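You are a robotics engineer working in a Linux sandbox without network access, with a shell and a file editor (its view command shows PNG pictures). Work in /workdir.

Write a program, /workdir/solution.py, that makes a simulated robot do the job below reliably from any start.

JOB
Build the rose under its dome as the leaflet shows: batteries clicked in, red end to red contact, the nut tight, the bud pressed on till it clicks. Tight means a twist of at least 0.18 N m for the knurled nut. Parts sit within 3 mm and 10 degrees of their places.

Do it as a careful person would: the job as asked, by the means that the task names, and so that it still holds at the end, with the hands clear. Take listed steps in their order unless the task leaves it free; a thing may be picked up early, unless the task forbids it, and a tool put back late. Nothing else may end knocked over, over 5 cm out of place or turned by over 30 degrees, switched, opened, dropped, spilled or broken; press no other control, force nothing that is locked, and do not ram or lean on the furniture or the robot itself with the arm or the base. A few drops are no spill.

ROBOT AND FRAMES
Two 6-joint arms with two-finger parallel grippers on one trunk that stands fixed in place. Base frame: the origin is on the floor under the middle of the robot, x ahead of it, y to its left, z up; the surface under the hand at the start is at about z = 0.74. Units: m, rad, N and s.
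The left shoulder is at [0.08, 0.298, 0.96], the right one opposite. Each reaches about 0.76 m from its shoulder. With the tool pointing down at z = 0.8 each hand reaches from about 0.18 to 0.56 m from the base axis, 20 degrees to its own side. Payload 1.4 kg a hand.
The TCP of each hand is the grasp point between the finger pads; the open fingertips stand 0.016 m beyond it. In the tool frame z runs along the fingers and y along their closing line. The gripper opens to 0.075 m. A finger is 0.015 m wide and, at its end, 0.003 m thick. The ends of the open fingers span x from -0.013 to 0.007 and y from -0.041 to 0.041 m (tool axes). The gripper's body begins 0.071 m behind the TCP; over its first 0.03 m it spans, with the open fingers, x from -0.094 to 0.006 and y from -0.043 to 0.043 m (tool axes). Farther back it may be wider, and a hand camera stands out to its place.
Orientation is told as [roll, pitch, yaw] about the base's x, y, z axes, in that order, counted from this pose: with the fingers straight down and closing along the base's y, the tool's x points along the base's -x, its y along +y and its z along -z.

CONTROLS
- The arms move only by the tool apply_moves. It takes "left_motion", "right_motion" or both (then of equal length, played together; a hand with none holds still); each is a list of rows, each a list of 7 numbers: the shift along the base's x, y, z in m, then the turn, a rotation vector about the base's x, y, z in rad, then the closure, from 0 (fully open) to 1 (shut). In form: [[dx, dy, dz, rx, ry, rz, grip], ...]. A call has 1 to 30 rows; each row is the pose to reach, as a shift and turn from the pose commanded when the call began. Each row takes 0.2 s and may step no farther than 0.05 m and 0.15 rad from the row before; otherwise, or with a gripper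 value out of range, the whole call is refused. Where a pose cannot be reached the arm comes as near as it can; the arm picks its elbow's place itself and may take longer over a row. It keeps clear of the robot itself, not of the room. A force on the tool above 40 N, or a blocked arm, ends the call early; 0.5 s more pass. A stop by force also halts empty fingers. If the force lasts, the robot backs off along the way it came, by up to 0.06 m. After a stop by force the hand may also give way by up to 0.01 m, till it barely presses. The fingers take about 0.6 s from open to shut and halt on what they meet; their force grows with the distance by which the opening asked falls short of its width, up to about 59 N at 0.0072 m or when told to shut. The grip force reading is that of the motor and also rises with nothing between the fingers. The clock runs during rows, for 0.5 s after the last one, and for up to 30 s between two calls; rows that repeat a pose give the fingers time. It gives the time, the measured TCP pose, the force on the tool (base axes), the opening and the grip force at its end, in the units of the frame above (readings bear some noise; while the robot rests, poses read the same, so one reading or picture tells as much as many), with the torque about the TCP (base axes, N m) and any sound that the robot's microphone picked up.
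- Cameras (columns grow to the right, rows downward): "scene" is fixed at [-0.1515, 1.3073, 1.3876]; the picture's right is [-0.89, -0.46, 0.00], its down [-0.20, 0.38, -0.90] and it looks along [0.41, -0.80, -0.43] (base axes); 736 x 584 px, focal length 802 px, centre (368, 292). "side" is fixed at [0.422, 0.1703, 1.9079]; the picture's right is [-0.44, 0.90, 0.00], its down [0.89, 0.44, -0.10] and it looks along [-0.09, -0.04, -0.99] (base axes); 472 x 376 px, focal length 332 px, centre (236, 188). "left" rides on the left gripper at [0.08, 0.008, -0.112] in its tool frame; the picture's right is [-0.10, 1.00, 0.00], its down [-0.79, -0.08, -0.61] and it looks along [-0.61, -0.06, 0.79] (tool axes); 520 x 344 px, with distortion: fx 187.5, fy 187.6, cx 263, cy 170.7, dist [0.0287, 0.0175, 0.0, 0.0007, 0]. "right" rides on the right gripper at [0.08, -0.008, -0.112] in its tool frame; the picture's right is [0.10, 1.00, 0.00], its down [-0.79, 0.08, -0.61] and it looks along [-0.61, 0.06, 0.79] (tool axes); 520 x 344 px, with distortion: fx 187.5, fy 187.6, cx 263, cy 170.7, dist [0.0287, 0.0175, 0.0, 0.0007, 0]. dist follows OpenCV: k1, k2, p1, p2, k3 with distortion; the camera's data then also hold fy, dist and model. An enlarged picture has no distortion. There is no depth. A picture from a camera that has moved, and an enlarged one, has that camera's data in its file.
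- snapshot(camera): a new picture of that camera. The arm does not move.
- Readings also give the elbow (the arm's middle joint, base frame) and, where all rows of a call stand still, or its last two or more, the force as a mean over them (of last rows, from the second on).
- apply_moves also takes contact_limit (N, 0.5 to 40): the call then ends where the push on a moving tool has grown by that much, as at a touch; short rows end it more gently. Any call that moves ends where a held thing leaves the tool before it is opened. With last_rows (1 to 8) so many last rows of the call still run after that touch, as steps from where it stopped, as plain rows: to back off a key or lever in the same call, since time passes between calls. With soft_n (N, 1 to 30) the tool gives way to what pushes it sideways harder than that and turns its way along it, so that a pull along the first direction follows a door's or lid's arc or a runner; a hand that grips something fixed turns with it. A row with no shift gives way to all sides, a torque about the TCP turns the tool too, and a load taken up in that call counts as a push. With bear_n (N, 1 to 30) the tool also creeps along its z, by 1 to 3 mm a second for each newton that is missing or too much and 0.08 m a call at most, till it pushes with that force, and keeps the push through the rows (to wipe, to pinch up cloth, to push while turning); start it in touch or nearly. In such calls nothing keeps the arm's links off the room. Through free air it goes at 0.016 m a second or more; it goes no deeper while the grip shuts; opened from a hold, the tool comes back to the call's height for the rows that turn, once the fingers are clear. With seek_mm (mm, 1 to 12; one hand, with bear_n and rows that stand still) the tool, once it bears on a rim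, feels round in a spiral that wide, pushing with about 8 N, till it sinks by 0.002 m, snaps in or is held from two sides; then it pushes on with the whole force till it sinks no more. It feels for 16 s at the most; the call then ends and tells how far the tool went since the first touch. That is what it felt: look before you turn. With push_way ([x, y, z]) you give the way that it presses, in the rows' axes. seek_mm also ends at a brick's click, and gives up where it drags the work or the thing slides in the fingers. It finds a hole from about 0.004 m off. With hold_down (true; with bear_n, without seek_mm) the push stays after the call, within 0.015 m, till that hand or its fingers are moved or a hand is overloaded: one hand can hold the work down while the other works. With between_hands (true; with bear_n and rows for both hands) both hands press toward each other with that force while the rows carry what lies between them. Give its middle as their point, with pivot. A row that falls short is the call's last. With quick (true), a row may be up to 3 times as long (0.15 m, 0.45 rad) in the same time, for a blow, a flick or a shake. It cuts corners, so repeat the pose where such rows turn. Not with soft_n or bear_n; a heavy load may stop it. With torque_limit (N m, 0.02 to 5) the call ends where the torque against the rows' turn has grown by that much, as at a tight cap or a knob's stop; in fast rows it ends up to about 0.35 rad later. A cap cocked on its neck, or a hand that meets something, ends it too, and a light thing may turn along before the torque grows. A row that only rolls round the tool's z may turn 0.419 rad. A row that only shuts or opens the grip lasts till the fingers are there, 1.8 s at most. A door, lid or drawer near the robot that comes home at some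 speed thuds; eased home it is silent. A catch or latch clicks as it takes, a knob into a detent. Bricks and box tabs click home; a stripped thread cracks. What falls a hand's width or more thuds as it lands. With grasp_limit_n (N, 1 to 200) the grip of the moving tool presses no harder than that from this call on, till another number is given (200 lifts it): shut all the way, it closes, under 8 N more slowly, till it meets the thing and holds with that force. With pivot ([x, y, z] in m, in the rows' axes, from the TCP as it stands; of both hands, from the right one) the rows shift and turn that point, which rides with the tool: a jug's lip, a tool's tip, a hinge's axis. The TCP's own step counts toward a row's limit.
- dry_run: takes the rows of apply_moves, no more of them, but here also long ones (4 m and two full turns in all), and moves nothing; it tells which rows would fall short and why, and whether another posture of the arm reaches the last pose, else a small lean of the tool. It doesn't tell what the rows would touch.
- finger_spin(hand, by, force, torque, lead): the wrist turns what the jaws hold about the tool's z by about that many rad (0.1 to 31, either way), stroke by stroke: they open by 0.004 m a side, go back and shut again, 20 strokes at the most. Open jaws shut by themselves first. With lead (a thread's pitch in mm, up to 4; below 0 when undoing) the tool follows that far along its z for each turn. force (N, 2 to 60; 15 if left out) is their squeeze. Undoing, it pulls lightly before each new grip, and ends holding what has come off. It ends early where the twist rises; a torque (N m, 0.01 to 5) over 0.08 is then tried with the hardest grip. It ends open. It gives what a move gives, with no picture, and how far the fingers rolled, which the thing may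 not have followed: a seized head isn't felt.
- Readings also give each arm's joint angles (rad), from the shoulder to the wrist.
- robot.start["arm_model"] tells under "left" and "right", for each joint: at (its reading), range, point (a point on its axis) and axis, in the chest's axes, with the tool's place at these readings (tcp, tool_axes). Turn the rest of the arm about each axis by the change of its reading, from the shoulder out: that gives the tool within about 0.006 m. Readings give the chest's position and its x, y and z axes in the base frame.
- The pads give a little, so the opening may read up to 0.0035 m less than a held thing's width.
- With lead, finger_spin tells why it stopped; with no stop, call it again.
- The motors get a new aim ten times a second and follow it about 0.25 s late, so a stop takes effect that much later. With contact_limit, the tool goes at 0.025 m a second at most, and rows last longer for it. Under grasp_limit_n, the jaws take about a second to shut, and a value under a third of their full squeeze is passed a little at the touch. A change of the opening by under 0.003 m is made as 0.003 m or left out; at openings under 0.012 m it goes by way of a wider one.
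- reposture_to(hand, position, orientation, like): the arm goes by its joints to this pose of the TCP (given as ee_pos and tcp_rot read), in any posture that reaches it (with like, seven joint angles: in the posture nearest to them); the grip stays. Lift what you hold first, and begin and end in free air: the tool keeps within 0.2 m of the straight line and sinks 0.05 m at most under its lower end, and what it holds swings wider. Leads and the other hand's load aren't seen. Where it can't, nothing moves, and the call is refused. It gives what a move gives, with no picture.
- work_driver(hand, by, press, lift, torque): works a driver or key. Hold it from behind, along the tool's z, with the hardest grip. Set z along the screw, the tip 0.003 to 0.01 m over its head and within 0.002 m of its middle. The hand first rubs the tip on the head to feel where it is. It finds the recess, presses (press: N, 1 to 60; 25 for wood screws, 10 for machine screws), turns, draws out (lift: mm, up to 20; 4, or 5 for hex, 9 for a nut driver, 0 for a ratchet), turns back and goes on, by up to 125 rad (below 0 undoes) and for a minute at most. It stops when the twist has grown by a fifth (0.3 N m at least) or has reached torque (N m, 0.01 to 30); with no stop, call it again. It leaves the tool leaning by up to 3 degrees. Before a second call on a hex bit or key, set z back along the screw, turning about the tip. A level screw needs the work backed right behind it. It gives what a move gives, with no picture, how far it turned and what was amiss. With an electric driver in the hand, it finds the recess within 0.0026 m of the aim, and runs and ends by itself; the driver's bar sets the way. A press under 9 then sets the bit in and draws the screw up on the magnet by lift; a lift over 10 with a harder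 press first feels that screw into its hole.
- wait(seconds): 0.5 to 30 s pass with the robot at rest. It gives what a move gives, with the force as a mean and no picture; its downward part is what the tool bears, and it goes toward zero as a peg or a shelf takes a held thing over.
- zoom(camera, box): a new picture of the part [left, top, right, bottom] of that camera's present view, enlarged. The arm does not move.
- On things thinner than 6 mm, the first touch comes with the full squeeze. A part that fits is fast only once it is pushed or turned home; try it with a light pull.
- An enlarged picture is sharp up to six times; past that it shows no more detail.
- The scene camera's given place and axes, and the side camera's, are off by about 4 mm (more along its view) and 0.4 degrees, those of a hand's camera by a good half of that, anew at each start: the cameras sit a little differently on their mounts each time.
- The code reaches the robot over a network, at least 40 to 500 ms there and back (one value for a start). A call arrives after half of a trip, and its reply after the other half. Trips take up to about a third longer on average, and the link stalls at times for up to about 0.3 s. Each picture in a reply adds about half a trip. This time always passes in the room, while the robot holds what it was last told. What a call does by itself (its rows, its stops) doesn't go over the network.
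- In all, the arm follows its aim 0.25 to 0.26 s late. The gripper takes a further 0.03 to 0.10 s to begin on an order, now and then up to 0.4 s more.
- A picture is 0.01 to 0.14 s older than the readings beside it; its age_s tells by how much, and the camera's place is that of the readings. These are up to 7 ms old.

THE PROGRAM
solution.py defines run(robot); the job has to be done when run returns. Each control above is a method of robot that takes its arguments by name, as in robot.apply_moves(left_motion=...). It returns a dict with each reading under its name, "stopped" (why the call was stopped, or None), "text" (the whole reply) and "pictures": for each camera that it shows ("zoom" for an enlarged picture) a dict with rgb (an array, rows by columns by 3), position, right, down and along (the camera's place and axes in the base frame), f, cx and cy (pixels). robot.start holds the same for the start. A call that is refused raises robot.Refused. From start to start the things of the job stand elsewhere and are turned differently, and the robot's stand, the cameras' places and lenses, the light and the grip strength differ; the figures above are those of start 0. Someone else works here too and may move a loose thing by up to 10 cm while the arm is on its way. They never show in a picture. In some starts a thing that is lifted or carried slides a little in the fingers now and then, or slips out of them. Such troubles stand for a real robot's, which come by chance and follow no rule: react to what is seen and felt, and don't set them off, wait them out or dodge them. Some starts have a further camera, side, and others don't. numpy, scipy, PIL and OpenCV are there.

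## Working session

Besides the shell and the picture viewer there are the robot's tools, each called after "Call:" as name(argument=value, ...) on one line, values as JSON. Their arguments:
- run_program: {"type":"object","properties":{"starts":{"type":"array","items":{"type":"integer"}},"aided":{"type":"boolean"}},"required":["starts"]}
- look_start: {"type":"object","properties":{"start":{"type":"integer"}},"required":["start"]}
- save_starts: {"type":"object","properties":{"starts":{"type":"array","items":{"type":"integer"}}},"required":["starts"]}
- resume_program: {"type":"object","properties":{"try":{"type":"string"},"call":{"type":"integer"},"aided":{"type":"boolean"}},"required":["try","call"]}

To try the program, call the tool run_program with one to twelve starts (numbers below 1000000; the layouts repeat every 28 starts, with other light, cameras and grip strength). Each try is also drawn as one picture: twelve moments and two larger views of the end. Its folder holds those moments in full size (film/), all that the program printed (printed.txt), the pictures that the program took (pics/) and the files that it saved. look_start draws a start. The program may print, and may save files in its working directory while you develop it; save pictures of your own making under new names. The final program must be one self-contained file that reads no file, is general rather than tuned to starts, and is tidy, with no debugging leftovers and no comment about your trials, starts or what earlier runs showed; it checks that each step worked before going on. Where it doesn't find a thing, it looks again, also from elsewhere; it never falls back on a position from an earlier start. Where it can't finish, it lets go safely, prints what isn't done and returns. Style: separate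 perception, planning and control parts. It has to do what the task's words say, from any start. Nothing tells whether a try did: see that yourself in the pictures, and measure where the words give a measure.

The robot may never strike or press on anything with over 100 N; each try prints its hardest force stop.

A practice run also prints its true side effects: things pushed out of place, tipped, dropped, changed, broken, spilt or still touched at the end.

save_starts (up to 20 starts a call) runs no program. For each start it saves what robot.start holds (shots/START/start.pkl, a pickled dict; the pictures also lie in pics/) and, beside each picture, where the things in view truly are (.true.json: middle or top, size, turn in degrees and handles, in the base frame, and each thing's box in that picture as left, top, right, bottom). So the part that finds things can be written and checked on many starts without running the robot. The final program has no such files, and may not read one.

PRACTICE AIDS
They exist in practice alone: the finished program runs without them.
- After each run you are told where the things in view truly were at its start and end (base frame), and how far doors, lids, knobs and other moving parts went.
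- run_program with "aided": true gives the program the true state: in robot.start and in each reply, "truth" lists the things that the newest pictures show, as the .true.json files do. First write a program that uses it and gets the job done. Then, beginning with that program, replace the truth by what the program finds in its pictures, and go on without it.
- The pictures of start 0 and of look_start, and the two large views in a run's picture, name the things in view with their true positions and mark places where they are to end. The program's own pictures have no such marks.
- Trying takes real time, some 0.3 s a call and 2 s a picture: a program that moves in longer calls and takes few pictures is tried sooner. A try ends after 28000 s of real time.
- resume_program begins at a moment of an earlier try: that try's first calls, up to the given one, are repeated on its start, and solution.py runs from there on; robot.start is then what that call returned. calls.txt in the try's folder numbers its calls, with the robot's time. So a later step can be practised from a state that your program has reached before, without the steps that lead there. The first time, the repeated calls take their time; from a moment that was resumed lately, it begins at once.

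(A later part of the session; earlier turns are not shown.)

```bash
cd /workdir; cat src/fitter.py; cat src/leaflet.py; cat dev/devjob.py; cat dev/smoke.sh
```

```text
from contextlib import suppress
import numpy as np
from scipy.special import expit
from geometry import *
from shapes import *
from control import *
from planner import *
from sight import *
from skills import *

# ----------------------------------------------------------------------------
# Putting a held part in its seat.
# ----------------------------------------------------------------------------
SNAP_FORCES, MOST_GIVE = (16, 21), 0.1


class Groping:
    """Where a hole may lie against where it was seen, given the places at which the part did not go in."""

    SPOTS = np.stack(np.meshgrid(*[np.linspace(-4, 4, 25)] * 2, [0]), -1).reshape(-1, 3) * MM

    def __init__(self, play):
        self.finds = lambda offsets: expit((play - np.linalg.norm(offsets, axis=-1)) / (0.25 * MM))
        self.chances = (1 + (self.SPOTS ** 2).sum(1) / (1.5 * MM) ** 2) ** -2.5

    def failed(self, offset):
        self.chances *= 1 - 0.85 * self.finds(self.SPOTS - offset * (1, 1, 0))

    def best(self):
        return self.SPOTS[(self.finds(self.SPOTS[:, None] - self.SPOTS) @ self.chances).argmax()]


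def snap(rig, hand, goal, most_give):
    """Presses down at the goal until a click is heard, harder if need be and if the arm is stiff enough."""
    arm = rig.arms[hand]
    for force in SNAP_FORCES:
        if not rig.clicked and arm.model.give(arm.joints, force * UP) < most_give:
            with suppress(Trouble):
                pressed = rig.press(hand, goal(), -force * UP)
                note("snap", force, pressed[:3, 3], rig.clicked, arm.model.give(arm.joints, force * UP))  # dev


def press_home(hands, thing, move):
    """Presses a part that lies on its seat home."""
    rig, sight, hand, arm, planned = hands.rig, hands.sight, move.hand, hands.arms[move.hand], thing.top
    opening = move.grasp.width and move.opening
    hands.reach(hand, arm.eased(shifted(move.tool, 0.025 * UP)), opening)
    hands.watch(hand, marks_on(thing))
    views = sight.pictures(hand, marks_on(thing), box(thing.top, thing.kind.mesh.radius + 0.015), 2)
    look = sight.anchor(views, {**neighbour_doubts(hands.bench, thing.holder, thing.middle), thing: loose(thing.kind, MM, 2 * DEG)})
    note("before press", look, thing)  # dev
    if look.agreement(thing) < POSSIBLE:
        raise Trouble(f"the {thing.kind.name} is not seen on its seat")
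    goal = look.adopt().correction(arm) @ shifted(move.tool, thing.top - planned)
    rig.glide(hand, shifted(goal, 7 * MM * UP))
    rig.trim(hand, shifted(goal, 7 * MM * UP), FINGERTIP * UP, 1.2 * MM)
    rig.glide(hand, shifted(goal, -MM * UP))
    note("on top", difference(arm.pose, goal))  # dev
    if opening:
        rig.shut(hand)
        note("shut", arm.width, difference(arm.pose, goal))  # dev
    snap(rig, hand, lambda: shifted(goal, min(0, arm.pose[2, 3] - goal[2, 3]) * UP), 1.6 * MOST_GIVE)
    thing.clicked = rig.clicked
    if thing.clicked:
        thing.local = inverse(thing.holder.place) @ thing.place
    hands.let_go(hand, thing, opening)


class Insertion:
    """One try at seating the part that a hand holds; offsets count from the seat, in the axes of what takes it."""

    def __init__(self, hands, thing, step, target, move):
        self.hands, self.rig, self.sight = hands, hands.rig, hands.sight
        self.thing, self.step, self.target, self.move = thing, step, target, move
        self.arm, self.hand = thing.holder, move.hand
        self.base = hands.bench.of(BASE)[0]
        self.seat = inverse(self.base.pose @ target.place) @ move.part
        self.socket, self.aside = target.pose, np.zeros(3)
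        points = apply(move.part, thing.kind.mesh.points)
        self.foot = apply(inverse(move.part), points[points[:, 2] < points[:, 2].min() + MM].mean(0))

    @property
    def tip(self):
        return apply(self.thing.local, self.foot)

    @property
    def offset(self):
        """Where the part's foot is against its seat."""
        return apply(inverse(self.socket) @ self.arm.pose, self.tip) - apply(self.seat, self.foot)

    def at_height(self, height):
        """The tool's pose with the part's foot so high over the seat; the part stays upright though its socket leans."""
        part = self.socket @ shifted(self.seat, self.aside + height * UP)
        foot = pose(apply(part, self.foot))
        upright = foot @ pose(matrix=rotation(np.cross(self.socket[:3, 2], UP))) @ inverse(foot) @ part
        return self.arm.eased(upright @ inverse(self.thing.local), self.tip)

    def pictures(self, seat):
        marks = marks_on(self.thing, 0.025)
        return self.sight.pictures(self.hand, marks, np.vstack([box(marks.mean(0), 0.03), marks, box(seat, 0.01)]), 2)

    def aim(self):
        """Looks at the part over its seat."""
        seat = apply(self.target.pose @ self.seat, self.foot)
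        doubts = {**neighbour_doubts(self.hands.bench, self.target, seat), self.thing: loose(self.thing.kind, 1.5 * MM, 3 * DEG)}
        look = self.sight.locate(self.pictures(seat), self.thing, doubts, swung(self.thing))
        note("aim", look, self.thing, self.target, "all %.2f" % look.agreement(*list(doubts)[:-1]))  # dev
        if look.agreement(self.thing) < POSSIBLE:
            raise Trouble(f"the {self.thing.kind.name} is not seen in the fingers")
        if look.misplaced(self.thing):
            raise Missing(self.base)
        look.adopt()
        self.socket = look.correction(self.arm) @ self.target.pose

    def hover(self):
        over = self.step.sighting
        self.rig.glide(self.hand, self.at_height(over))
        self.hands.watch(self.hand, marks_on(self.thing, 0.025))
        for _ in range(3):
            self.aim()
            note("hover", self.offset)  # dev
            if np.linalg.norm(self.offset[:2]) < 3 * MM and turn_angles(self.arm.pose, self.at_height(over)) < 4 * DEG:
                return
            self.rig.glide(self.hand, self.at_height(over))

    def enter(self):
        """Lowers the part until it is in the mouth."""
        step, groping = self.step, Groping(self.step.play)
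        for attempt in range(10):
            self.aside = groping.best()
            over = self.at_height(step.mouth + 3 * MM)
            self.rig.glide(self.hand, over)
            self.rig.trim(self.hand, over, self.tip, max(0.8 * step.play, MM))
            start = self.offset
            self.rig.glide(self.hand, self.at_height(step.inside - 4 * MM), speed=0.06)
            note("lowered", self.aside, start, self.offset, step.mouth)  # dev
            if self.offset[2] > step.inside:
                self.rig.press(self.hand, self.arm.pose, -5 * UP)
                note("pushed", self.offset, self.rig.clicked)  # dev
            if self.offset[2] < step.inside:
                self.aside = self.offset * (1, 1, 0)
                return
            groping.failed((start + self.aside) / 2)
            self.rig.glide(self.hand, self.at_height(step.sighting))
            self.aim()
        raise Trouble(f"the {step.name} does not go in")

    def lower(self):
        self.rig.glide(self.hand, self.at_height(self.move.release - 2 * MM), speed=0.15)
        note("down", self.offset, self.move.release)  # dev
        if self.offset[2] > self.move.release + 2.5 * MM:
            self.rig.press(self.hand, self.arm.pose, -5 * UP)
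            note("pushed", self.offset)  # dev

    def release(self):
        """Lets the part go; it stays as high as it is if its step has leeway for that."""
        self.thing.place, self.thing.clicked = self.target.place @ self.seat, self.step.clicks and self.rig.clicked
        height = 0 if self.thing.clicked else np.clip(self.offset[2], 0, self.step.leeway)
        self.thing.put_on(self.target, self.target.pose @ shifted(self.seat, height * UP))
        self.hands.let_go(self.hand, self.thing, self.move.opening)

    def run(self):
        self.hands.reach(self.hand, self.at_height(self.step.entry))
        self.rig.clicked = False
        try:
            self.hover()
            self.enter()
            if self.step.clicks and self.move.release < 3 * MM:
                snap(self.rig, self.hand, lambda: self.at_height(self.offset[2]), MOST_GIVE)
            elif self.thing.kind is not NUT:
                self.lower()
        except Trouble:
            self.rig.glide(self.hand, self.at_height(self.step.entry))
            raise
        self.release()


class Covering(Insertion):
    """The dome hangs far below the fingers, must pass the rose, and is not centred by its groove."""

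    def pictures(self, seat):
        marks = marks_on(self.thing)
        return self.sight.pictures(self.hand, marks, np.vstack([marks, box(seat, 0.08)[[0, 1, 3, 4]]]), 3)

    def steer(self, height):
        """Moves the dome to a height and makes up for its miss in the moves to come; tells how far aside it is."""
        self.rig.glide(self.hand, self.at_height(height), speed=0.15)
        miss = self.offset - height * UP
        note("steer", height, self.aside, miss)  # dev
        self.aside -= 0.6 * np.clip(miss, -4 * MM, 4 * MM)
        return np.linalg.norm(miss[:2])

    def hover(self):
        self.hands.post(OTHER[self.hand], marks_on(self.base) + 0.06 * UP, [self.sight.eye("scene")])
        self.aim()
        for height in (self.step.entry - 8 * MM, 0.11, 0.07, 0.025):
            for _ in range(3):
                if self.steer(height) < 4.5 * MM:
                    break
        self.aim()

    def let_down(self, within):
        """Lets the dome down in short stages; tells whether it is then seen to hang so near the middle of its groove."""
        height, last = 15 * MM, 2 * MM
        for _ in range(10):
            aside = self.steer(height)
            if height < self.step.mouth and self.offset[2] > height + 2.8 * MM:
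                return False
            if height == last and aside < within:
                self.aim()
                note("hangs", self.offset)  # dev
                if np.linalg.norm(self.offset[:2]) < within + 0.2 * MM and self.offset[2] < self.step.inside:
                    return True
            elif aside < 2.4 * MM:
                height = max(last, height - 5.5 * MM)
        return False

    def enter(self):
        aside = self.aside
        for within in np.linspace(1.2, 2, 5) * MM:
            self.aside = aside.copy()
            if self.let_down(within):
                return
            self.rig.glide(self.hand, self.at_height(15 * MM), speed=0.15)
            self.aim()
        raise Trouble("the dome does not go into its groove")

    def lower(self):
        pass
import numpy as np
from geometry import *
from shapes import *

# ----------------------------------------------------------------------------
# The steps of the leaflet.
# ----------------------------------------------------------------------------


class Step:
    """A part's seat in the base's frame and the kind of part that takes it. Lengths are given in millimetres.

    Heights count from the seat: at the mouth the part first meets what takes it, below inside it is surely in,
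    and at each of the releases it may be let go. It finds its way in from as far aside as the play,
    and may at first stay as much higher as the leeway.
    It comes straight down from the entry; at the sighting height, what takes it can be seen past it.
    A part that clicks is pushed home in the grip if it can be, and else let go and pressed.
    """

    def __init__(self, name, kind, seat, target, mouth, inside, play, releases=(0,)):
        self.name, self.kind, self.seat, self.target = name, kind, seat, target
        self.mouth, self.inside, self.play, self.releases = mouth * MM, inside * MM, play * MM, np.array(releases) * MM
        self.entry = max(self.mouth + 20 * MM, 50 * MM - seat[2, 3])
        self.sighting = self.mouth + (19 if kind in (SMALL_RING, BUD) else 6) * MM
        self.leeway = {NUT: 5, BATTERY: 6, BUD: 2}.get(kind, 0) * MM
        self.tolerance = (2.3 if kind is DOME else 3.5) * MM
        self.clicks = kind in (BATTERY, BUD)


STEM_TOP = 142


def on_stem(name, kind, height, yaw=0):
    mouth = STEM_TOP - height
    return Step(name, kind, at(z=height, yaw=yaw), STEM, mouth, mouth - 10, 1.4, np.linspace(0, mouth - 20, 4))


STEPS = [
    Step("front battery", BATTERY, at(0, -BATTERY_SIDE, BATTERY_HEIGHT, pitch=90), BASE, 12, 8, 1.5, (0, 6)),
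    Step("back battery", BATTERY, at(0, BATTERY_SIDE, BATTERY_HEIGHT, pitch=90), BASE, 12, 8, 1.5, (0, 6)),
    Step("cover", COVER, at(z=30), BASE, 24, 20, 1.4, (0, 8)),
    Step("nut", NUT, at(z=44.6), BASE, 9.4, 7.4, 1.2),
    Step("stem", STEM, at(z=30), BASE, 24, 20, 0.8),
    on_stem("front leaf", LEAF, 54, -90),
    on_stem("left leaf", LEAF, 68, 180),
    on_stem("right leaf", LEAF, 82),
    on_stem("calyx", CALYX, 96),
    *[Step(f"{side} petal", PETAL, at(yaw=90 * quarter) @ at(PETAL_CIRCLE, 0, 115), CALYX, 12, 8, 1.0)
      for quarter, side in enumerate(("right", "back", "left", "front"))],
    Step("large ring", LARGE_RING, at(z=115), STEM, 27, 21, 2.5, (8, 13)),
    Step("small ring", SMALL_RING, at(z=125), STEM, 17, 13, 2.5, (9, 11)),
    Step("bud", BUD, at(z=137), STEM, 5, 3, 1.5, (0, 2)),
    Step("dome", DOME, at(z=30), BASE, 6, 4, 3),
]
STEPS[-1].entry = 157 * MM
IN_ANY_ORDER = (BATTERY, PETAL)
"""dev: notes with overlays, checkpoints"""
from draw import *
import job
from job import *
STATE={'rig':None,'n':0,'dir':'.'}
os.makedirs('looks',exist_ok=True) if os.getcwd().startswith('/workdir/runs') else None
def fmt(x):
    if isinstance(x,np.ndarray) and x.shape==(6,): return dfmt(x)
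    if isinstance(x,np.ndarray): return str((x*1e3).round(1))
    if isinstance(x,(float,np.floating)): return '%.1f'%(x*1e3) if abs(x)<.3 else '%.1f'%x
    return str(x)
def dfmt(d): return '[%.1f %.1f %.1f %.0fdeg]'%(*d[:3]*1e3,np.linalg.norm(d[3:])/DEG)
def show(look,title):
    ims=[]
    for v in {s[0]:0 for s in look.fit.sightings}:
        out=[o for o in look.fit.outlines if o.view is v]; k=480/v.size[0]
        im=cv2.resize(v.rgb[:,:,::-1],None,fx=k,fy=k,interpolation=cv2.INTER_AREA); im=(255*(im/255.)**0.7).astype(np.uint8)
        for o in out:
            for p,m in zip(v.pixels(apply(o.placement(),o.points))[::2],o.matched[::2]): cv2.circle(im,tuple(np.round(((p+.5)*k-.5)*8).astype(int)),5,(255,255,0) if m>.5 else (255,0,255),-1,cv2.LINE_AA,3)
        im=np.ascontiguousarray(im[::-1,::-1] if v.camera in HANDS else im[30:-30]); cv2.putText(im,title,(3,14),0,.45,(0,0,0),3); cv2.putText(im,title,(3,14),0,.45,(255,255,255),1); ims.append(im)
    for i,im in enumerate(ims): cv2.imwrite(f"{STATE['dir']}/looks/{STATE['rig'].robot.n:04d}_{STATE['n']:03d}_{i}.jpg",im)
    STATE['n']+=1
def note(*words):
    rig=STATE['rig']; out=[]; look=None
    if rig is None: return
    for w in words:
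        if isinstance(w,Look): look=w
        elif isinstance(w,Thing) and look: L=look.links[w]; out.append(f'{w.kind.name} {look.agreement(w):.2f} d{dfmt(difference(L.pose@pose(w.kind.mesh.middle),L.expected@pose(w.kind.mesh.middle)))}')
        else: out.append(fmt(w))
    if look: out.append('/'.join(v.camera[:2] for v in {s[0]:0 for s in look.fit.sightings}))
    if look: show(look,f'{rig.robot.n} '+' '.join(o.split(' d[')[0] for o in out))
    line=f"[{rig.robot.n}] "+' '.join(out)
    with open(STATE['dir']+'/notes.txt','a') as f: f.write(' '.join(line.split())+'\n')
def save(obj,rig,name):
    robot=rig.robot; rig.robot=None; pickle.dump(obj,open(f"{STATE['dir']}/ck_{robot.n:04d}_{name}.pkl",'wb')); rig.robot=robot
def checkpoint(J,step):
    note('=====',step.name,'t=%.0f'%getattr(J.rig.robot,'t',0)); save(J,J.rig,step.name.replace(' ',''))
import bench as B
Rig.clicked=False
B.print=lambda *a:note(*[str(x) for x in a]) if STATE['rig'] else None
for m in list(sys.modules.values()):
    if '/workdir/src' in str(getattr(m,'__file__','')): m.note=note; m.checkpoint=checkpoint
def restore(run,call): return pickle.load(open(glob.glob(f'{path_of(run)}/ck_{call:04d}_*')[0],'rb'))
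def begin(robot):
    J=Job(Recorder(robot)); STATE['rig']=J.rig; save(J,J.rig,'start'); return J
def resume(robot,run,call):
    J=restore(run,call); J.rig.robot=Recorder(robot,call); STATE['rig']=J.rig; return J
def offline():
    os.makedirs('/workdir/tmp/off/looks',exist_ok=True); STATE['dir']='/workdir/tmp/off'; open('/workdir/tmp/off/notes.txt','w')
    for f in glob.glob('/workdir/tmp/off/looks/*')+glob.glob('/workdir/tmp/off/ck*'): os.remove(f)
def again(run,call):
    """offline: the state at a checkpoint, with the recorded replies to come"""
    J=restore(run,call); J.rig.robot=Replay(run,call); STATE['rig']=J.rig; offline(); return J
#!/bin/bash
# replays a recorded survey with fresh code, then dry-runs the whole job
cd /workdir/dev; export OMP_NUM_THREADS=1
rm -f ../tmp/lay/J011_start0.pkl; timeout 500 ./sweep.sh 011_start0 011_start1; python3 build.py ../tmp/built.py
```

```bash
cd /workdir; for r in 034_start61 034_start59 034_start41 034_start64; do echo == $r; awk '/===== cover/{f=1} f{print} /===== nut/{exit}' runs/$r/notes.txt | cut -c1-170 | head -70; done
```

```text
== 034_start61
[185] ===== cover t=198
[186] PLAN nut right 0.2 2.2 w 31.0 None
[189] before pick nut 0.83 d[-1.0 -1.5 2.7 1deg] ri/sc
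[190] at grasp [-0.5 0.6 -0.6] elbow 2.39
[191] shut 29.5 57.9
[194] hold nut 0.82 d[0.1 -0.5 0.2 1deg] ri/sc
[194] seat 0.0 2.0 0.0
[198] aim nut 0.80 d[-0.3 0.0 0.5 1deg] base 0.72 d[0.7 0.1 0.1 0deg] all 0.72 ri/sc
[198] hover [ 3.8 -3.4 12.4]
[201] aim nut 0.82 d[-0.0 0.0 0.0 0deg] base 0.73 d[-0.2 0.1 0.1 1deg] all 0.74 ri/sc
[201] hover [-0.1 -0.3 15.5]
[203] lowered [0. 0. 0.] [-0.3 0.8 12.9] [-0.5 0.4 4.4] 9.4
[207] raw [0.2 0. 4.8]
[207] CHECK nut 0.82 d[0.2 0.0 0.4 0deg] base 0.75 d[-0.3 -0.3 0.1 0deg] [0.2 0. 0. ] 0 ri/sc
[207] stroke right 260.0 31.0
[210] nut nut 0.65 d[-0.3 0.0 -0.2 0deg] base 0.67 d[0.2 0.5 0.2 0deg] [-0.2 0.1 49.2] ri/sc
[214] idle 0.06 0.04 0.05
[218] swung 260 twist 0.00
[223] slid? [0. 0. 0.] 0.22 0.60 [ 4.7 -8.9 0.2]
[223] nut nut 0.62 d[0.0 0.1 -0.9 0deg] base 0.60 d[0.1 0.1 0.1 1deg] [-0.1 0.2 48.2] ri/sc
[228] swung 260 twist 0.01
[233] nut nut 0.64 d[-0.1 0.1 -1.1 0deg] base 0.56 d[1.6 -5.6 0.1 0deg] [-0.2 0.2 47.1] ri/sc
[237] swung 260 twist -0.03
[242] nut nut 0.66 d[0.0 -0.0 -1.1 0deg] base 0.57 d[-0.4 -3.0 0.1 1deg] [-0.2 0.2 46. ] ri/sc
[245] swung 132 twist 0.04
[249] nut nut 0.60 d[-0.0 0.0 -0.6 0deg] base 0.62 d[2.2 0.2 0.1 1deg] [-0.2 0.2 45.5] ri/sc
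[254] turned 5 twist 0.03 [-2. 3.7 -3. ] 29.7
[255] turned 10 twist -0.01 [-1.8 2.1 -3.1] 29.7
[256] turned 15 twist 0.05 [-1.5 3. -3.1] 29.7
[257] turned 20 twist -0.02 [-1.3 2.3 -3.4] 29.7
[258] turned 25 twist -0.03 [-0.9 3.6 -3.9] 29.7
[259] turned 30 twist -0.06 [-0.9 4. -4.2] 29.7
[260] turned 35 twist -0.08 [-0.8 4.1 -5. ] 29.7
[265] nut nut 0.62 d[0.0 0.0 -0.2 0deg] base 0.60 d[0.2 0.1 0.1 0deg] [-0.1 0.2 45.3] ri/sc
[269] turned 5 twist 0.03 [-1.8 3.4 -3. ] 29.4
[270] turned 10 twist -0.05 [-2. 3.8 -3.3] 29.4
[271] turned 15 twist -0.05 [-1.5 2.9 -3.4] 29.4
[272] turned 20 twist -0.07 [-1.2 3.1 -3.3] 29.4
[273] turned 25 twist -0.08 [-0.4 4.1 -4. ] 29.4
[274] turned 30 twist 0.02 [-0.3 4.6 -4.6] 29.4
[279] nut nut 0.63 d[0.0 0.0 -0.1 0deg] base 0.61 d[0.0 0.2 0.1 1deg] [-0.1 0.2 45.2] ri/sc
[283] turned 5 twist -0.03 [-2. 3.5 -2.8] 29.4
[284] turned 10 twist 0.01 [-2.2 3. -3. ] 29.4
[285] turned 15 twist -0.04 [-1.8 3. -3.2] 29.4
[286] turned 20 twist 0.01 [-1.6 2.8 -3.3] 29.4
[287] turned 25 twist -0.05 [-0.8 2.7 -3.7] 29.4
[288] turned 30 twist 0.03 [-1.1 4. -4.2] 29.4
[289] turned 35 twist -0.01 [-1.2 3.5 -4.8] 29.4
[294] nut nut 0.59 d[0.0 -0.1 -0.1 0deg] base 0.62 d[0.1 -0.1 0.1 0deg] [-0.1 0.1 45. ] ri/sc
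[300] turned 5 twist 0.04 [-2.1 4.5 -3.6] 29.4
[305] nut nut 0.60 d[-0.1 0.0 -0.1 0deg] base 0.63 d[-0.0 0.2 0.1 0deg] [-0.2 0.2 45. ] ri/sc
[309] turned 5 twist 0.01 [-1.6 3.5 -3. ] 29.4
[310] turned 10 twist 0.02 [-1.5 4. -3.2] 29.4
[311] turned 15 twist 0.01 [-1.5 3.6 -3.3] 29.4
[312] turned 20 twist -0.05 [-1.2 3.8 -3.6] 29.4
[313] turned 25 twist -0.08 [-0.4 3.6 -4. ] 29.4
[314] turned 30 twist 0.00 [-0.1 4.7 -4.5] 29.4
[319] nut nut 0.61 d[0.0 -0.1 -0.1 0deg] base 0.62 d[0.2 0.1 0.1 0deg] [-0.2 0.1 44.9] ri/sc
[323] turned 5 twist 0.02 [-2.2 4.4 -3.1] 29.5
[324] turned 10 twist 0.02 [-2. 3.5 -3.1] 29.5
[325] turned 15 twist -0.00 [-1.9 3.3 -3.3] 29.5
[326] turned 20 twist 0.01 [-1.4 4.1 -3.6] 29.5
[327] turned 25 twist 0.02 [-1. 4. -4.1] 29.5
[328] turned 30 twist -0.00 [-0.6 3.9 -4.6] 29.5
[333] nut nut 0.61 d[0.0 0.0 -0.1 0deg] base 0.62 d[-0.1 -0.2 0.1 0deg] [-0.1 0.2 44.8] ri/sc
[338] turned 5 twist 0.04 [-2.1 3.9 -3.3] 29.4
[339] turned 10 twist -0.05 [-1.6 2.9 -3.6] 29.4
[340] turned 15 twist -0.02 [-1.8 4.3 -3.7] 29.4
[341] turned 20 twist -0.02 [-0.8 4.1 -3.9] 29.4
[342] turned 25 twist -0.05 [-1. 3.8 -4.3] 29.4
== 034_start59
[209] ===== cover t=244
[210] PLAN nut right 0.7 29.9 w 31.0 None
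[213] before pick nut 0.84 d[1.3 -1.0 0.2 1deg] ri/sc
[214] at grasp [-0.6 -0.5 -0.5] elbow 1.83
[215] shut 29.6 50.0
[218] hold nut 0.85 d[0.0 -0.5 0.6 1deg] ri/sc
[218] seat 0.1 30.5 0.0
[222] aim nut 0.78 d[0.1 0.0 -0.2 0deg] base 0.72 d[-1.4 0.8 0.0 0deg] all 0.83 ri/sc
[222] hover [-1.8 -1.8 14.4]
[227] lowered [0. 0. 0.] [-1.4 -0.3 9.3] [-0.3 -0.4 5. ] 9.4
[231] raw [-0.1 0.3 4.7]
[231] CHECK nut 0.81 d[-0.1 0.3 -0.3 0deg] base 0.73 d[-0.5 0.0 -0.0 0deg] [-0.1 0.3 0. ] 0 ri/sc
[231] stroke right 135.0 61.0
[234] nut nut 0.64 d[0.1 -0.1 -0.2 2deg] base 0.63 d[0.9 -0.7 0.0 0deg] [ 0. 0. 49.1] ri/si
[238] idle 0.17 0.10 0.08
[241] swung 135 twist -0.04
[245] nut nut 0.64 d[-0.0 -0.1 -0.7 1deg] base 0.67 d[-0.0 -0.3 0.0 0deg] [-0. -0.1 48.5] ri/si
[248] swung 135 twist 0.02
[252] nut nut 0.63 d[-0.0 -0.1 -0.6 0deg] base 0.65 d[0.1 -0.2 0.1 0deg] [-0.1 -0.2 47.9] ri/si
[255] swung 135 twist 0.07
[259] nut nut 0.66 d[-0.1 -0.1 -0.7 0deg] base 0.67 d[-0.1 -0.1 0.0 0deg] [-0.1 -0.3 47.2] ri/si
[262] swung 135 twist 0.02
[266] nut nut 0.67 d[-0.0 -0.0 -0.6 0deg] base 0.66 d[-0.3 -0.2 0.0 0deg] [-0.2 -0.4 46.6] ri/si
[269] swung 135 twist -0.00
[273] nut nut 0.62 d[0.0 -0.0 -0.4 0deg] base 0.66 d[-0.1 -0.1 0.0 0deg] [-0.1 -0.3 46.2] ri/si
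[276] swung 135 twist 0.02
[280] nut nut 0.63 d[-0.0 0.0 -0.6 0deg] base 0.65 d[-0.0 0.0 0.0 0deg] [-0.1 -0.3 45.6] ri/si
[283] swung 98 twist 0.12
[287] nut nut 0.60 d[-0.0 0.0 -0.4 0deg] base 0.64 d[0.1 0.0 0.0 0deg] [-0.2 -0.3 45.2] ri/si
[292] TROUBLE stopped in row 3 (right hand): the arm was blocked (hand on something outside); the commanded pose is now the measured one
[293] regain left [-0.0 0.1 0.0 0deg] True
[294] regain right [0.4 -0.3 0.5 0deg] True
[297] raw [-0.1 -0.2 0.6]
[297] CHECK nut 0.70 d[-0.0 -0.0 -0.0 0deg] base 0.68 d[-0.1 1.1 -0.0 0deg] [-0.1 -0.2 0. ] 2 ri/si
[297] stroke right 135.0 61.0
[301] slid? [0. 0. 0.] 0.21 0.21 [-1.1 -2.2 0.3]
[301] slid? [12. 0. 0.] 0.21 0.17 [9.1 1.7 0.2]
[301] slid? [-12. -0. -0.] 0.21 0.23 [-10.6 -4.2 0.3]
[301] slid? [ 0. 12. 0.] 0.21 0.26 [-6.3 21.7 0.1]
[301] slid? [ -0. -12. -0.] 0.21 0.18 [ -2.6 -12.7 0.3]
[301] nut nut 0.27 d[0.4 -0.1 -1.3 2deg] base 0.18 d[-0.1 -0.9 0.1 1deg] [-0. -0.3 43.9] ri/si
[301] TROUBLE the nut is not seen on its post
[304] slid? [0. 0. 0.] 0.25 0.30 [-2.6 0.5 0.3]
[304] slid? [12. 0. 0.] 0.25 0.21 [10.8 0.1 0.3]
[304] slid? [-12. -0. -0.] 0.25 0.28 [-13.9 0.4 0.3]
[304] slid? [ 0. 12. 0.] 0.25 0.24 [-3.5 15.1 0.2]
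[304] slid? [ -0. -12. -0.] 0.25 0.26 [ 0.2 -12.9 0.2]
[304] raw [-0. -1.6 0.3]
[304] CHECK nut 0.32 d[0.1 -1.4 -0.3 1deg] base 0.26 d[-0.7 0.6 0.2 0deg] [-0. -1.6 0. ] 2 ri/si
[317] slid? [0. 0. 0.] 0.11 0.17 [-0.7 5.4 -0.8]
[317] slid? [12. 0. 0.] 0.11 0.12 [11.1 3.8 -0.4]
[317] slid? [-12. -0. -0.] 0.11 0.18 [-10.1 7.8 -0.9]
[317] slid? [ 0. 12. 0.] 0.11 0.17 [-4.6 19.2 -0.6]
[317] slid? [ -0. -12. -0.] 0.11 0.12 [ 1. -9.5 -0.5]
[317] raw [-0.7 -1.4 0.1]
[317] CHECK nut 0.12 d[-0.6 -1.2 -0.5 5deg] base 0.10 d[-0.2 0.1 -0.1 2deg] [-0.7 -1.4 0. ] 5 le/le/ri/ri/sc/si
[317] TROUBLE the base is not where it was
[334] refit base 0.13
[334] refit cradle 0.68
[334] refit stem 0.88
[334] refit petal 0.7
[334] refit calyx 0.78
[334] refit bud 0.78
[336] slid? [0. 0. 0.] 0.23 0.67 [11.3 10.6 -0.1]
[336] raw [-0.2 -0.1 -0.3]
[336] CHECK nut 0.56 d[-0.1 0.1 -0.9 6deg] base 0.71 d[0.1 0.2 -0.0 1deg] [-0.2 -0.1 -0.3] 4 si/sc
[336] stroke right 125.0 51.0
[339] nut nut 0.54 d[0.2 0.0 0.3 2deg] base 0.64 d[-0.3 0.5 0.1 2deg] [ 0.1 0.1 44.6] ri/si
[343] idle 0.12 0.10 0.10
[347] TROUBLE stopped in row 3 (right hand): the arm was blocked (hand on something outside); the commanded pose is now the measured one
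== 034_start41
[198] ===== cover t=266
[199] PLAN nut right 0.2 1.5 w 31.0 None
[202] before pick nut 0.81 d[-0.9 -0.5 -0.0 0deg] ri/sc
[203] at grasp [ 1.6 -0.5 2. ] elbow 1.29
[205] at grasp [-3. 0.5 -1.2] elbow 1.32
[207] at grasp [ 0.1 -1.3 0.6] elbow 1.30
[208] shut 29.5 53.0
[211] hold nut 0.84 d[-1.5 -0.2 -2.3 0deg] ri/sc
[211] seat 0.0 1.1 0.0
[215] aim nut 0.78 d[-0.0 -0.0 0.1 1deg] base 0.80 d[0.2 -0.3 0.0 0deg] all 0.82 ri/sc
[215] hover [ 1.2 -1.4 15.9]
[217] lowered [0. 0. 0.] [-0.6 -0.2 11.5] [-1.3 -0.5 4.4] 9.4
[221] raw [0. 0.1 4.6]
[221] CHECK nut 0.77 d[0.0 0.1 0.2 0deg] base 0.75 d[-0.4 -0.1 -0.0 0deg] [0. 0.1 0. ] 0 ri/sc
[221] stroke right 230.0 1.0
[224] nut nut 0.77 d[-0.1 -0.1 0.0 0deg] base 0.67 d[0.4 0.1 0.0 0deg] [-0.1 0. 49.2] ri/sc
[228] idle 0.03 0.02 0.01
[232] swung 230 twist -0.00
[237] nut nut 0.81 d[-0.1 -0.0 -0.9 0deg] base 0.66 d[0.3 0.7 0.0 1deg] [-0.2 -0. 48.3] ri/sc
[242] swung 230 twist 0.01
[247] nut nut 0.81 d[-0.0 0.0 -1.0 0deg] base 0.68 d[0.0 -0.1 0.0 0deg] [-0.2 0. 47.3] ri/sc
[252] swung 230 twist 0.08
[257] nut nut 0.78 d[0.0 -0.0 -0.9 0deg] base 0.69 d[0.1 -0.2 0.0 1deg] [-0.2 -0. 46.3] ri/sc
[264] swung 222 twist 0.06
[269] nut nut 0.73 d[0.0 0.1 -0.9 0deg] base 0.66 d[-0.1 0.1 0.0 0deg] [-0.1 0.1 45.5] ri/sc
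[273] turned 5 twist -0.02 [-0.8 2.2 -1.2] 29.3
[274] turned 10 twist -0.01 [-0.5 2. -1.4] 29.3
[275] turned 15 twist -0.02 [-0.4 1.7 -1.7] 29.3
[276] turned 20 twist 0.02 [-0.3 1.3 -2. ] 29.3
[277] turned 25 twist -0.01 [-0.6 1.8 -2.1] 29.3
[278] turned 30 twist 0.02 [-0.4 1.1 -2.4] 29.3
[279] turned 35 twist 0.01 [-0.6 1.2 -2.2] 29.3
[280] turned 50 twist -0.01 [-1.1 1.3 -2.5] 29.3
[281] turned 65 twist -0.05 [-1.4 2.2 -2.6] 29.3
[282] turned 80 twist 0.04 [-1.7 2.2 -3. ] 29.3
[283] turned 95 twist 0.05 [-1.5 2.4 -3.1] 29.3
[284] turned 110 twist 0.06 [-1.1 2.6 -3.3] 29.3
[285] turned 125 twist 0.04 [-0.7 2.7 -3. ] 29.3
[286] turned 140 twist 0.04 [-0. 3.2 -2.9] 29.3
[287] turned 155 twist -0.01 [-0.4 3. -3.1] 29.5
[288] turned 170 twist 0.09 [ 0.1 2.7 -3.5] 29.5
[289] turned 185 twist 0.31 [ 0.6 2.9 -3.3] 29.5
[290] turned 190 twist 0.37 [ 0.6 3.1 -3.7] 29.6
[291] turned 195 twist 0.40 [ 1.3 2.9 -4.7] 29.8
[296] nut nut 0.78 d[-0.1 -0.1 -0.8 0deg] base 0.68 d[-0.0 -0.2 0.0 0deg] [-0.2 0. 44.7] ri/sc
[300] turned 5 twist 0.18 [-0.2 2.1 -2.1] 29.3
[301] turned 10 twist 0.32 [-0.7 3. -2.8] 29.5
[302] turned 15 twist 0.44 [-0.2 1.7 -3.8] 29.6
[306] ===== nut t=478
== 034_start64
[202] ===== cover t=203
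[203] PLAN nut right 0.8 30.9 w 31.0 None
[206] before pick nut 0.85 d[-1.8 -2.2 0.2 0deg] ri/sc
[207] at grasp [ 0.5 -1.4 1. ] elbow 0.92
[208] shut 29.1 58.5
[211] hold nut 0.85 d[0.8 -0.4 0.2 0deg] ri/sc
[211] seat 0.1 30.7 0.0
[215] aim nut 0.83 d[-0.4 -0.0 0.8 0deg] base 0.77 d[-1.0 -0.5 0.1 1deg] all 0.82 ri/sc
[215] hover [ 2.4 0.1 13.3]
[217] lowered [0. 0. 0.] [ 0.7 -0.6 12.3] [0.2 0. 5.1] 9.4
[221] raw [-0.1 -0. 4.6]
[221] CHECK nut 0.81 d[-0.1 -0.0 -0.4 0deg] base 0.79 d[0.2 -0.4 0.1 0deg] [-0.1 -0. 0. ] 0 ri/sc
[221] stroke right 225.0 1.0
[224] nut nut 0.79 d[-0.2 0.0 -0.1 0deg] base 0.70 d[0.1 -0.0 0.0 1deg] [-0.2 0. 49.2] ri/sc
[228] idle 0.05 0.04 0.01
[233] swung 225 twist -0.01
[238] nut nut 0.81 d[-0.2 0.2 -1.0 0deg] base 0.70 d[0.1 0.3 0.1 1deg] [-0.4 0.2 48.1] ri/sc
[242] swung 225 twist 0.01
[247] nut nut 0.83 d[-0.0 -0.0 -0.9 0deg] base 0.69 d[0.2 -0.3 0.1 0deg] [-0.5 0.1 47.2] ri/sc
[252] swung 225 twist -0.02
[257] nut nut 0.79 d[0.0 -0.1 -1.0 0deg] base 0.71 d[0.1 -0.2 0.1 0deg] [-0.4 0.1 46.2] ri/sc
[261] swung 225 twist -0.01
[266] nut nut 0.82 d[0.0 0.1 -0.9 0deg] base 0.69 d[-0.2 0.1 0.1 0deg] [-0.4 0.2 45.3] ri/sc
[270] turned 5 twist 0.01 [ 0.3 0.7 -0.9] 29.3
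[271] turned 10 twist 0.04 [ 0.3 1.3 -1.3] 29.3
[272] turned 15 twist -0.02 [-0. 1.5 -1.5] 29.3
[273] turned 20 twist -0.03 [ 0.2 1.6 -1.7] 29.3
[274] turned 25 twist 0.01 [-0.1 1.2 -1.8] 29.3
[275] turned 30 twist -0.00 [ 0.2 1.4 -1.8] 29.3
[276] turned 35 twist 0.05 [ 0.1 0.4 -1.7] 29.3
[277] turned 50 twist 0.00 [-1.1 1.4 -2.3] 29.3
[278] turned 65 twist -0.03 [-0.9 1.4 -2.1] 29.3
[279] turned 80 twist 0.02 [-1.8 1.5 -2.8] 29.3
[280] turned 95 twist 0.03 [-1.9 2. -3.2] 29.4
[281] turned 110 twist 0.01 [-1.9 2.6 -3. ] 29.4
[282] turned 125 twist -0.00 [-1.3 2.3 -2.7] 29.4
[283] turned 140 twist 0.02 [-1. 2.5 -3.1] 29.4
[284] turned 155 twist 0.01 [-0.2 3. -2.7] 29.4
[285] turned 170 twist -0.01 [-0.3 3. -3. ] 29.4
[286] turned 185 twist 0.02 [ 0.2 2.8 -3.4] 29.4
[287] turned 200 twist 0.22 [ 1. 3.2 -3. ] 29.4
[288] turned 205 twist 0.43 [ 1.1 3.1 -3.5] 29.4
[294] nut nut 0.82 d[-0.0 0.0 -0.9 0deg] base 0.70 d[-0.0 0.1 0.1 0deg] [-0.4 0.2 44.5] ri/sc
[298] turned 5 twist 0.45 [-0.1 2.3 -1. ] 29.4
[302] ===== nut t=367
```

```bash
cd /workdir; grep -H "stroke" runs/03*/notes.txt runs/02[5-9]*/notes.txt | cut -c1-100; cat src/shapes.py | sed -n 1,164p
```

```text
runs/031_start29/notes.txt:[213] stroke right 225.0 11.0
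runs/031_start30/notes.txt:[203] stroke right 240.0 11.0
runs/033_start32/notes.txt:[194] stroke right 245.0 11.0
runs/033_start33/notes.txt:[206] stroke right 255.0 21.0
runs/033_start34/notes.txt:[224] stroke right 230.0 1.0
runs/033_start35/notes.txt:[273] stroke left 220.0 11.0
runs/033_start36/notes.txt:[218] stroke right 225.0 1.0
runs/033_start37/notes.txt:[240] stroke right 220.0 11.0
runs/034_start41/notes.txt:[221] stroke right 230.0 1.0
runs/034_start44/notes.txt:[195] stroke right 230.0 1.0
runs/034_start59/notes.txt:[231] stroke right 135.0 61.0
runs/034_start59/notes.txt:[297] stroke right 135.0 61.0
runs/034_start59/notes.txt:[336] stroke right 125.0 51.0
runs/034_start59/notes.txt:[352] stroke right 125.0 51.0
runs/034_start59/notes.txt:[394] stroke right 140.0 41.0
runs/034_start61/notes.txt:[207] stroke right 260.0 31.0
runs/034_start61/notes.txt:[377] stroke right 260.0 31.0
runs/034_start63/notes.txt:[252] stroke left 220.0 11.0
runs/034_start64/notes.txt:[221] stroke right 225.0 1.0
import numpy as np
from geometry import *
from meshes import *

# ----------------------------------------------------------------------------
# The shapes of the kit's parts and of the things on the bench, in millimetres.
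# Each stands on z = 0 with its axis along z, as it does in the finished rose.
# ----------------------------------------------------------------------------
TABLE_HEIGHT = 0.74
BATTERY_SIDE, BATTERY_HEIGHT = 29, 21
PETAL_CIRCLE = 13


def at(x=0, y=0, z=0, yaw=0, pitch=0, roll=0):
    """A pose from millimetres and degrees."""
    return pose(np.array([x, y, z]) * MM, rotation(UP * yaw * DEG) @ rotation(Y_AXIS * pitch * DEG)
                @ rotation(X_AXIS * roll * DEG))


def rod(radius, low, high, colour, square=False):
    return lathe([(0, low), (radius, low), (radius, high), (0, high)], colour, 8 if square else 12,
                 square=range(4) if square else ())


def base_shape():
    """The label faces -y and the red contacts stand on the +x side."""
    label = [[(76 * np.sin(angle), -76 * np.cos(angle), z) for angle in np.linspace(-19.2, 19.2, 7) * DEG] for z in (8, 23.6)]
    solids = [lathe([(0, 0), (69, 0), (69, 3.3), (76, 3.3), (76, 28), (73, 36), (64.5, 36), (64.5, 30), (52, 30), (52, 10),
                     (0, 10)], BROWN, 48),
              sheet(np.array(label), 0.7, BRASS),
              lathe([(0, 10), (8, 10), (8, 53), (7, 54), (3.25, 54), (3.25, 27), (0, 27)], BRASS, 24, square=(4, 5))]
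    for y in (-BATTERY_SIDE, BATTERY_SIDE):
        for x, colour in ((16, RED), (-16, WHITE)):
            solids.append(block((x - 2.9, y - 7.4, 10), (x + 2.9, y + 7.4, 14), DARK))
            solids += [block((x - 2.9, y + 7.4 * way, 10), (x + 2.9, y + 10.3 * way, 21.3), DARK) for way in (1, -1)]
            solids.append(block((26.3 * np.sign(x), y - 3.8, 10), (28.1 * np.sign(x), y + 3.8, 26), colour))
    return Mesh(*solids)


def battery_shape():
    """Centred on its middle, the red end up."""
    return Mesh(lathe([(0, -25), (7, -25), (7, 8.8), (7, 23.7), (2.6, 23.7), (2.6, 25.2), (0, 25.2)],
                      [DARK, DARK, RED, RED, WHITE, WHITE], 20))


def stem_shape():
    return Mesh(lathe([(0, 0), (2.4, 0), (3, 0.8), (3, 105), (2.44, 106), (0, 106)], GREEN, 8, square=range(6)),
                lathe([(0, 105), (2.5, 105), (2.5, 110.4), (1.5, 112), (0, 112)], GREEN, 16))


def leaf_shape():
    """The blade points along +x."""
    x = np.array([8.6, 11.8, 14.9, 18.5, 21.5, 24.9, 27.8, 29.4, 31.2, 34.5, 37.6, 40.8, 44.1, 47.2, 50.1])
    half = np.array([0.5, 2.9, 6.5, 11.3, 12.1, 14.8, 13.6, 14, 14.6, 12, 11.5, 8.2, 6.4, 3.3, 0.9])
    u = (x - x[0]) / np.ptp(x)
    z = 8.63 + 8.58 * u + 4 * u * (1 - u) * (3.28 + 2.06 * u)
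    blade = np.stack([np.stack([x, side * half, z + 0.28 * abs(side) * half], 1) for side in (-1, 0, 1)], 1)
    collar = lathe([(3.25, 0), (6.1, 0), (7, 0.9), (7, 13.1), (6.1, 14), (3.25, 14)], GREEN, 24, True, (0, 5))
    return Mesh(collar, sheet(blade, 1.16, GREEN), rod(1.3, 6, 9.6, GREEN).at(at(z=8.5, pitch=90)))


def calyx_shape():
    cup = lathe([(3.25, 0), (7.1, 0), (7, 2), (16.4, 6.6), (19.5, 11), (19.5, 19), (3.25, 19)], GREEN, 32, True, (0, 6))
    holes = [block((PETAL_CIRCLE - 2.25, -2.25, 18), (PETAL_CIRCLE + 2.25, 2.25, 19.02), DARK).at(at(yaw=90 * k))
             for k in range(4)]
    return Mesh(cup, *holes)


def petal_wall(up, across):
    """Points of a petal's wall for shares up (0 to 1) and across (-1 to 1); the tab's root is the origin."""
    t = up * (1 - 0.23 * across ** 2 - 0.02 * across ** 4)
    radius = 14.86 + 13.59 * t ** 0.72 + 4 * t * (1 - t) * (11.64 - 3.86 * t) + 14.28 * t ** 6
    angle = np.interp(up, [0, 0.1, 0.2, 0.3, 0.4, 1], [10.3, 24, 32.3, 37.2, 39.5, 39.8]) * across * DEG
    return np.stack([radius * np.cos(angle) - PETAL_CIRCLE, radius * np.sin(angle), 0.68 + 39.56 * t], -1)


def petal_shape():
    """The flower's outside is +x."""
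    wall = petal_wall(np.linspace(0, 1, 11)[:, None], np.linspace(-1, 1, 9))
    tab = lathe([(0, -12), (1.1, -12), (2, -11.1), (2, 1.5), (0, 1.5)], RED, 8, square=range(5))
    return Mesh(sheet(wall, 1.33, RED), tab)


def ring_shape(lobes, height, radius, half_angle, bulge, overlap):
    across = np.linspace(-1, 1, 7)
    t = np.linspace(0, 1, 7)[:, None] ** 1.3 * (1 - 0.2 * across ** 2)
    out = (7.5 + (radius - 7.5) * np.sin(t * np.pi / 2) + 4 * t * (1 - t) * bulge * (1.85 - 1.7 * t)
           + across * (overlap + (1 - overlap) * t))
    angle = half_angle * DEG * across
    wall = np.stack([out * np.cos(angle), out * np.sin(angle), 5.3 + (height - 5.3) * t], -1)
    hub = lathe([(4.47, 0), (7.5, 0), (7.5, 10), (4.47, 10)], RED, 16, True)
    return Mesh(hub, *[sheet(wall, 1, RED).at(at(yaw=360 * k / lobes)) for k in range(lobes)])


def dome_shape():
    crown = [(61 * np.cos(t), 112 + 48 * np.sin(t)) for t in np.linspace(0, np.pi / 2, 8)]
    knob = [(0, 159.2), (10.8, 159.2), (6.8, 162.9), (6.8, 167), (11.8, 170), (11.8, 180), (9.3, 182), (0, 182)]
    return Mesh(lathe([(61, 0)] + crown, GLASS, 40), lathe(knob, BRASS, 24))


def far_board_shape():
    return Mesh(block((-55, -135, 0), (55, 135, 16), WOOD), *[rod(4, 15, 28, WOOD).at(at(-30, y)) for y in (-10, 90)])


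def near_board_shape():
    pegs = [(-30, -47.5, 3, 26), (-30, 37.5, 3, 26), (-30, 122.5, 3, 26), (30, 57.5, 3, 21), (30, -52.5, 2.2, 18)]
    return Mesh(block((-55, -137.5, 0), (55, 137.5, 12), WOOD),
                *[rod(half, 11, top, WOOD, True).at(at(x, y)) for x, y, half, top in pegs])


def cradle_shape():
    return Mesh(block((-40, -35, 0), (40, 35, 8), WOOD),
                *[block((x - 1.5, y - 3, 7), (x + 1.5, y + 3, 15.5), WOOD) for x in (-31, -13, 13, 31) for y in (-16, 16)])


def tray_shape():
    corners = np.array([(-1, -1, 0), (1, -1, 0), (1, 1, 0), (-1, 1, 0)])
    return Mesh(capped([corners * (48 - inset, 58.5 - inset, 0) + (0, 0, z)
                        for inset, z in ((0, 0), (0, 23), (2.5, 23), (2.5, 3))], RED))


def leaflet_shape():
    """The stand with a margin round it; the sheet's lower edge lies along y and leans back toward +x."""
    section = [(-2, 0), (-2, 4), (150, 275), (175, 275), (200, 0)]
    return Mesh(capped([[(x, y, z) for x, z in section] for y in (-218, 218)], WHITE))


class Kind:
    """A sort of thing: its shape, its main colour, its symmetry about z (0 for round) and how it tends to lie."""

    def __init__(self, name, mesh, colour, symmetry=1, rests=((0, 0),), count=1):
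        self.name, self.mesh, self.colour, self.symmetry, self.count = name, mesh, colour, symmetry, count
        self.rests = [at(pitch=pitch) @ at(yaw=spin) for pitch, spin in rests]
        for rest in self.rests:
            rest[2, 3] = -apply(rest, mesh.points)[:, 2].min()
        self.footprint = max(np.linalg.norm(((mesh.points - mesh.middle) @ rest[:2, :3].T), axis=1).max() for rest in self.rests)
        count = symmetry if 0 < symmetry < 5 and symmetry != 3 else 24
        self.turns = np.array([at(yaw=360 * k / count) for k in range(count)])

    def unrest(self, transform):
        """The angle by which a pose leans from the nearest way in which this kind tends to lie."""
        if self.symmetry == 1:
            return min(np.arccos(np.clip(rest[2, :3] @ transform[2, :3], -1, 1)) for rest in self.rests)
        return min(abs(np.arccos(rest[2, 2]) - np.arccos(np.clip(transform[2, 2], -1, 1))) for rest in self.rests)


BASE = Kind("base", base_shape(), BROWN)
BATTERY = Kind("battery", battery_shape(), RED, 0, [(90, 0)], 2)
COVER = Kind("cover", Mesh(lathe([(8.6, 0), (56, 0), (56, 4), (17, 4), (15, 14), (8.6, 14)], GREEN, 40, True)), GREEN, 0)
NUT = Kind("nut", Mesh(lathe([(8.4, 0), (15.5, 0), (15.5, 8.4), (14.5, 9.4), (8.4, 9.4)], BRASS, 32, True)), BRASS, 0)
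STEM = Kind("stem", stem_shape(), GREEN, 4)
LEAF = Kind("leaf", leaf_shape(), GREEN, 1, [(21, 0), (23.5, 28), (23.5, -28)], 3)
CALYX = Kind("calyx", calyx_shape(), GREEN, 4)
PETAL = Kind("petal", petal_shape(), RED, 1, [(65.5, 9), (65.5, -9)], 4)
LARGE_RING = Kind("large ring", ring_shape(5, 41.6, 25.5, 46.1, 2.95, 0.26), RED, 5)
SMALL_RING = Kind("small ring", ring_shape(3, 36.6, 17.5, 76.8, 1.45, 0.09), RED, 3)
BUD = Kind("bud", Mesh(lathe([(0, 7), (2.6, 7), (2.6, 0.8), (3.4, 0), (6.2, 0), (6.9, 6), (8.5, 14), (8.5, 25.7),
                              (4, 34), (0, 34)], PINK, 20)), PINK, 0, [(90, 0), (0, 0)])
DOME = Kind("dome", dome_shape(), BRASS, 0)
FAR_BOARD = Kind("far board", far_board_shape(), WOOD)
NEAR_BOARD = Kind("near board", near_board_shape(), WOOD)
CRADLE = Kind("cradle", cradle_shape(), WOOD, 2)
TRAY = Kind("tray", tray_shape(), RED, 2)
LEAFLET = Kind("leaflet", leaflet_shape(), WHITE)
```

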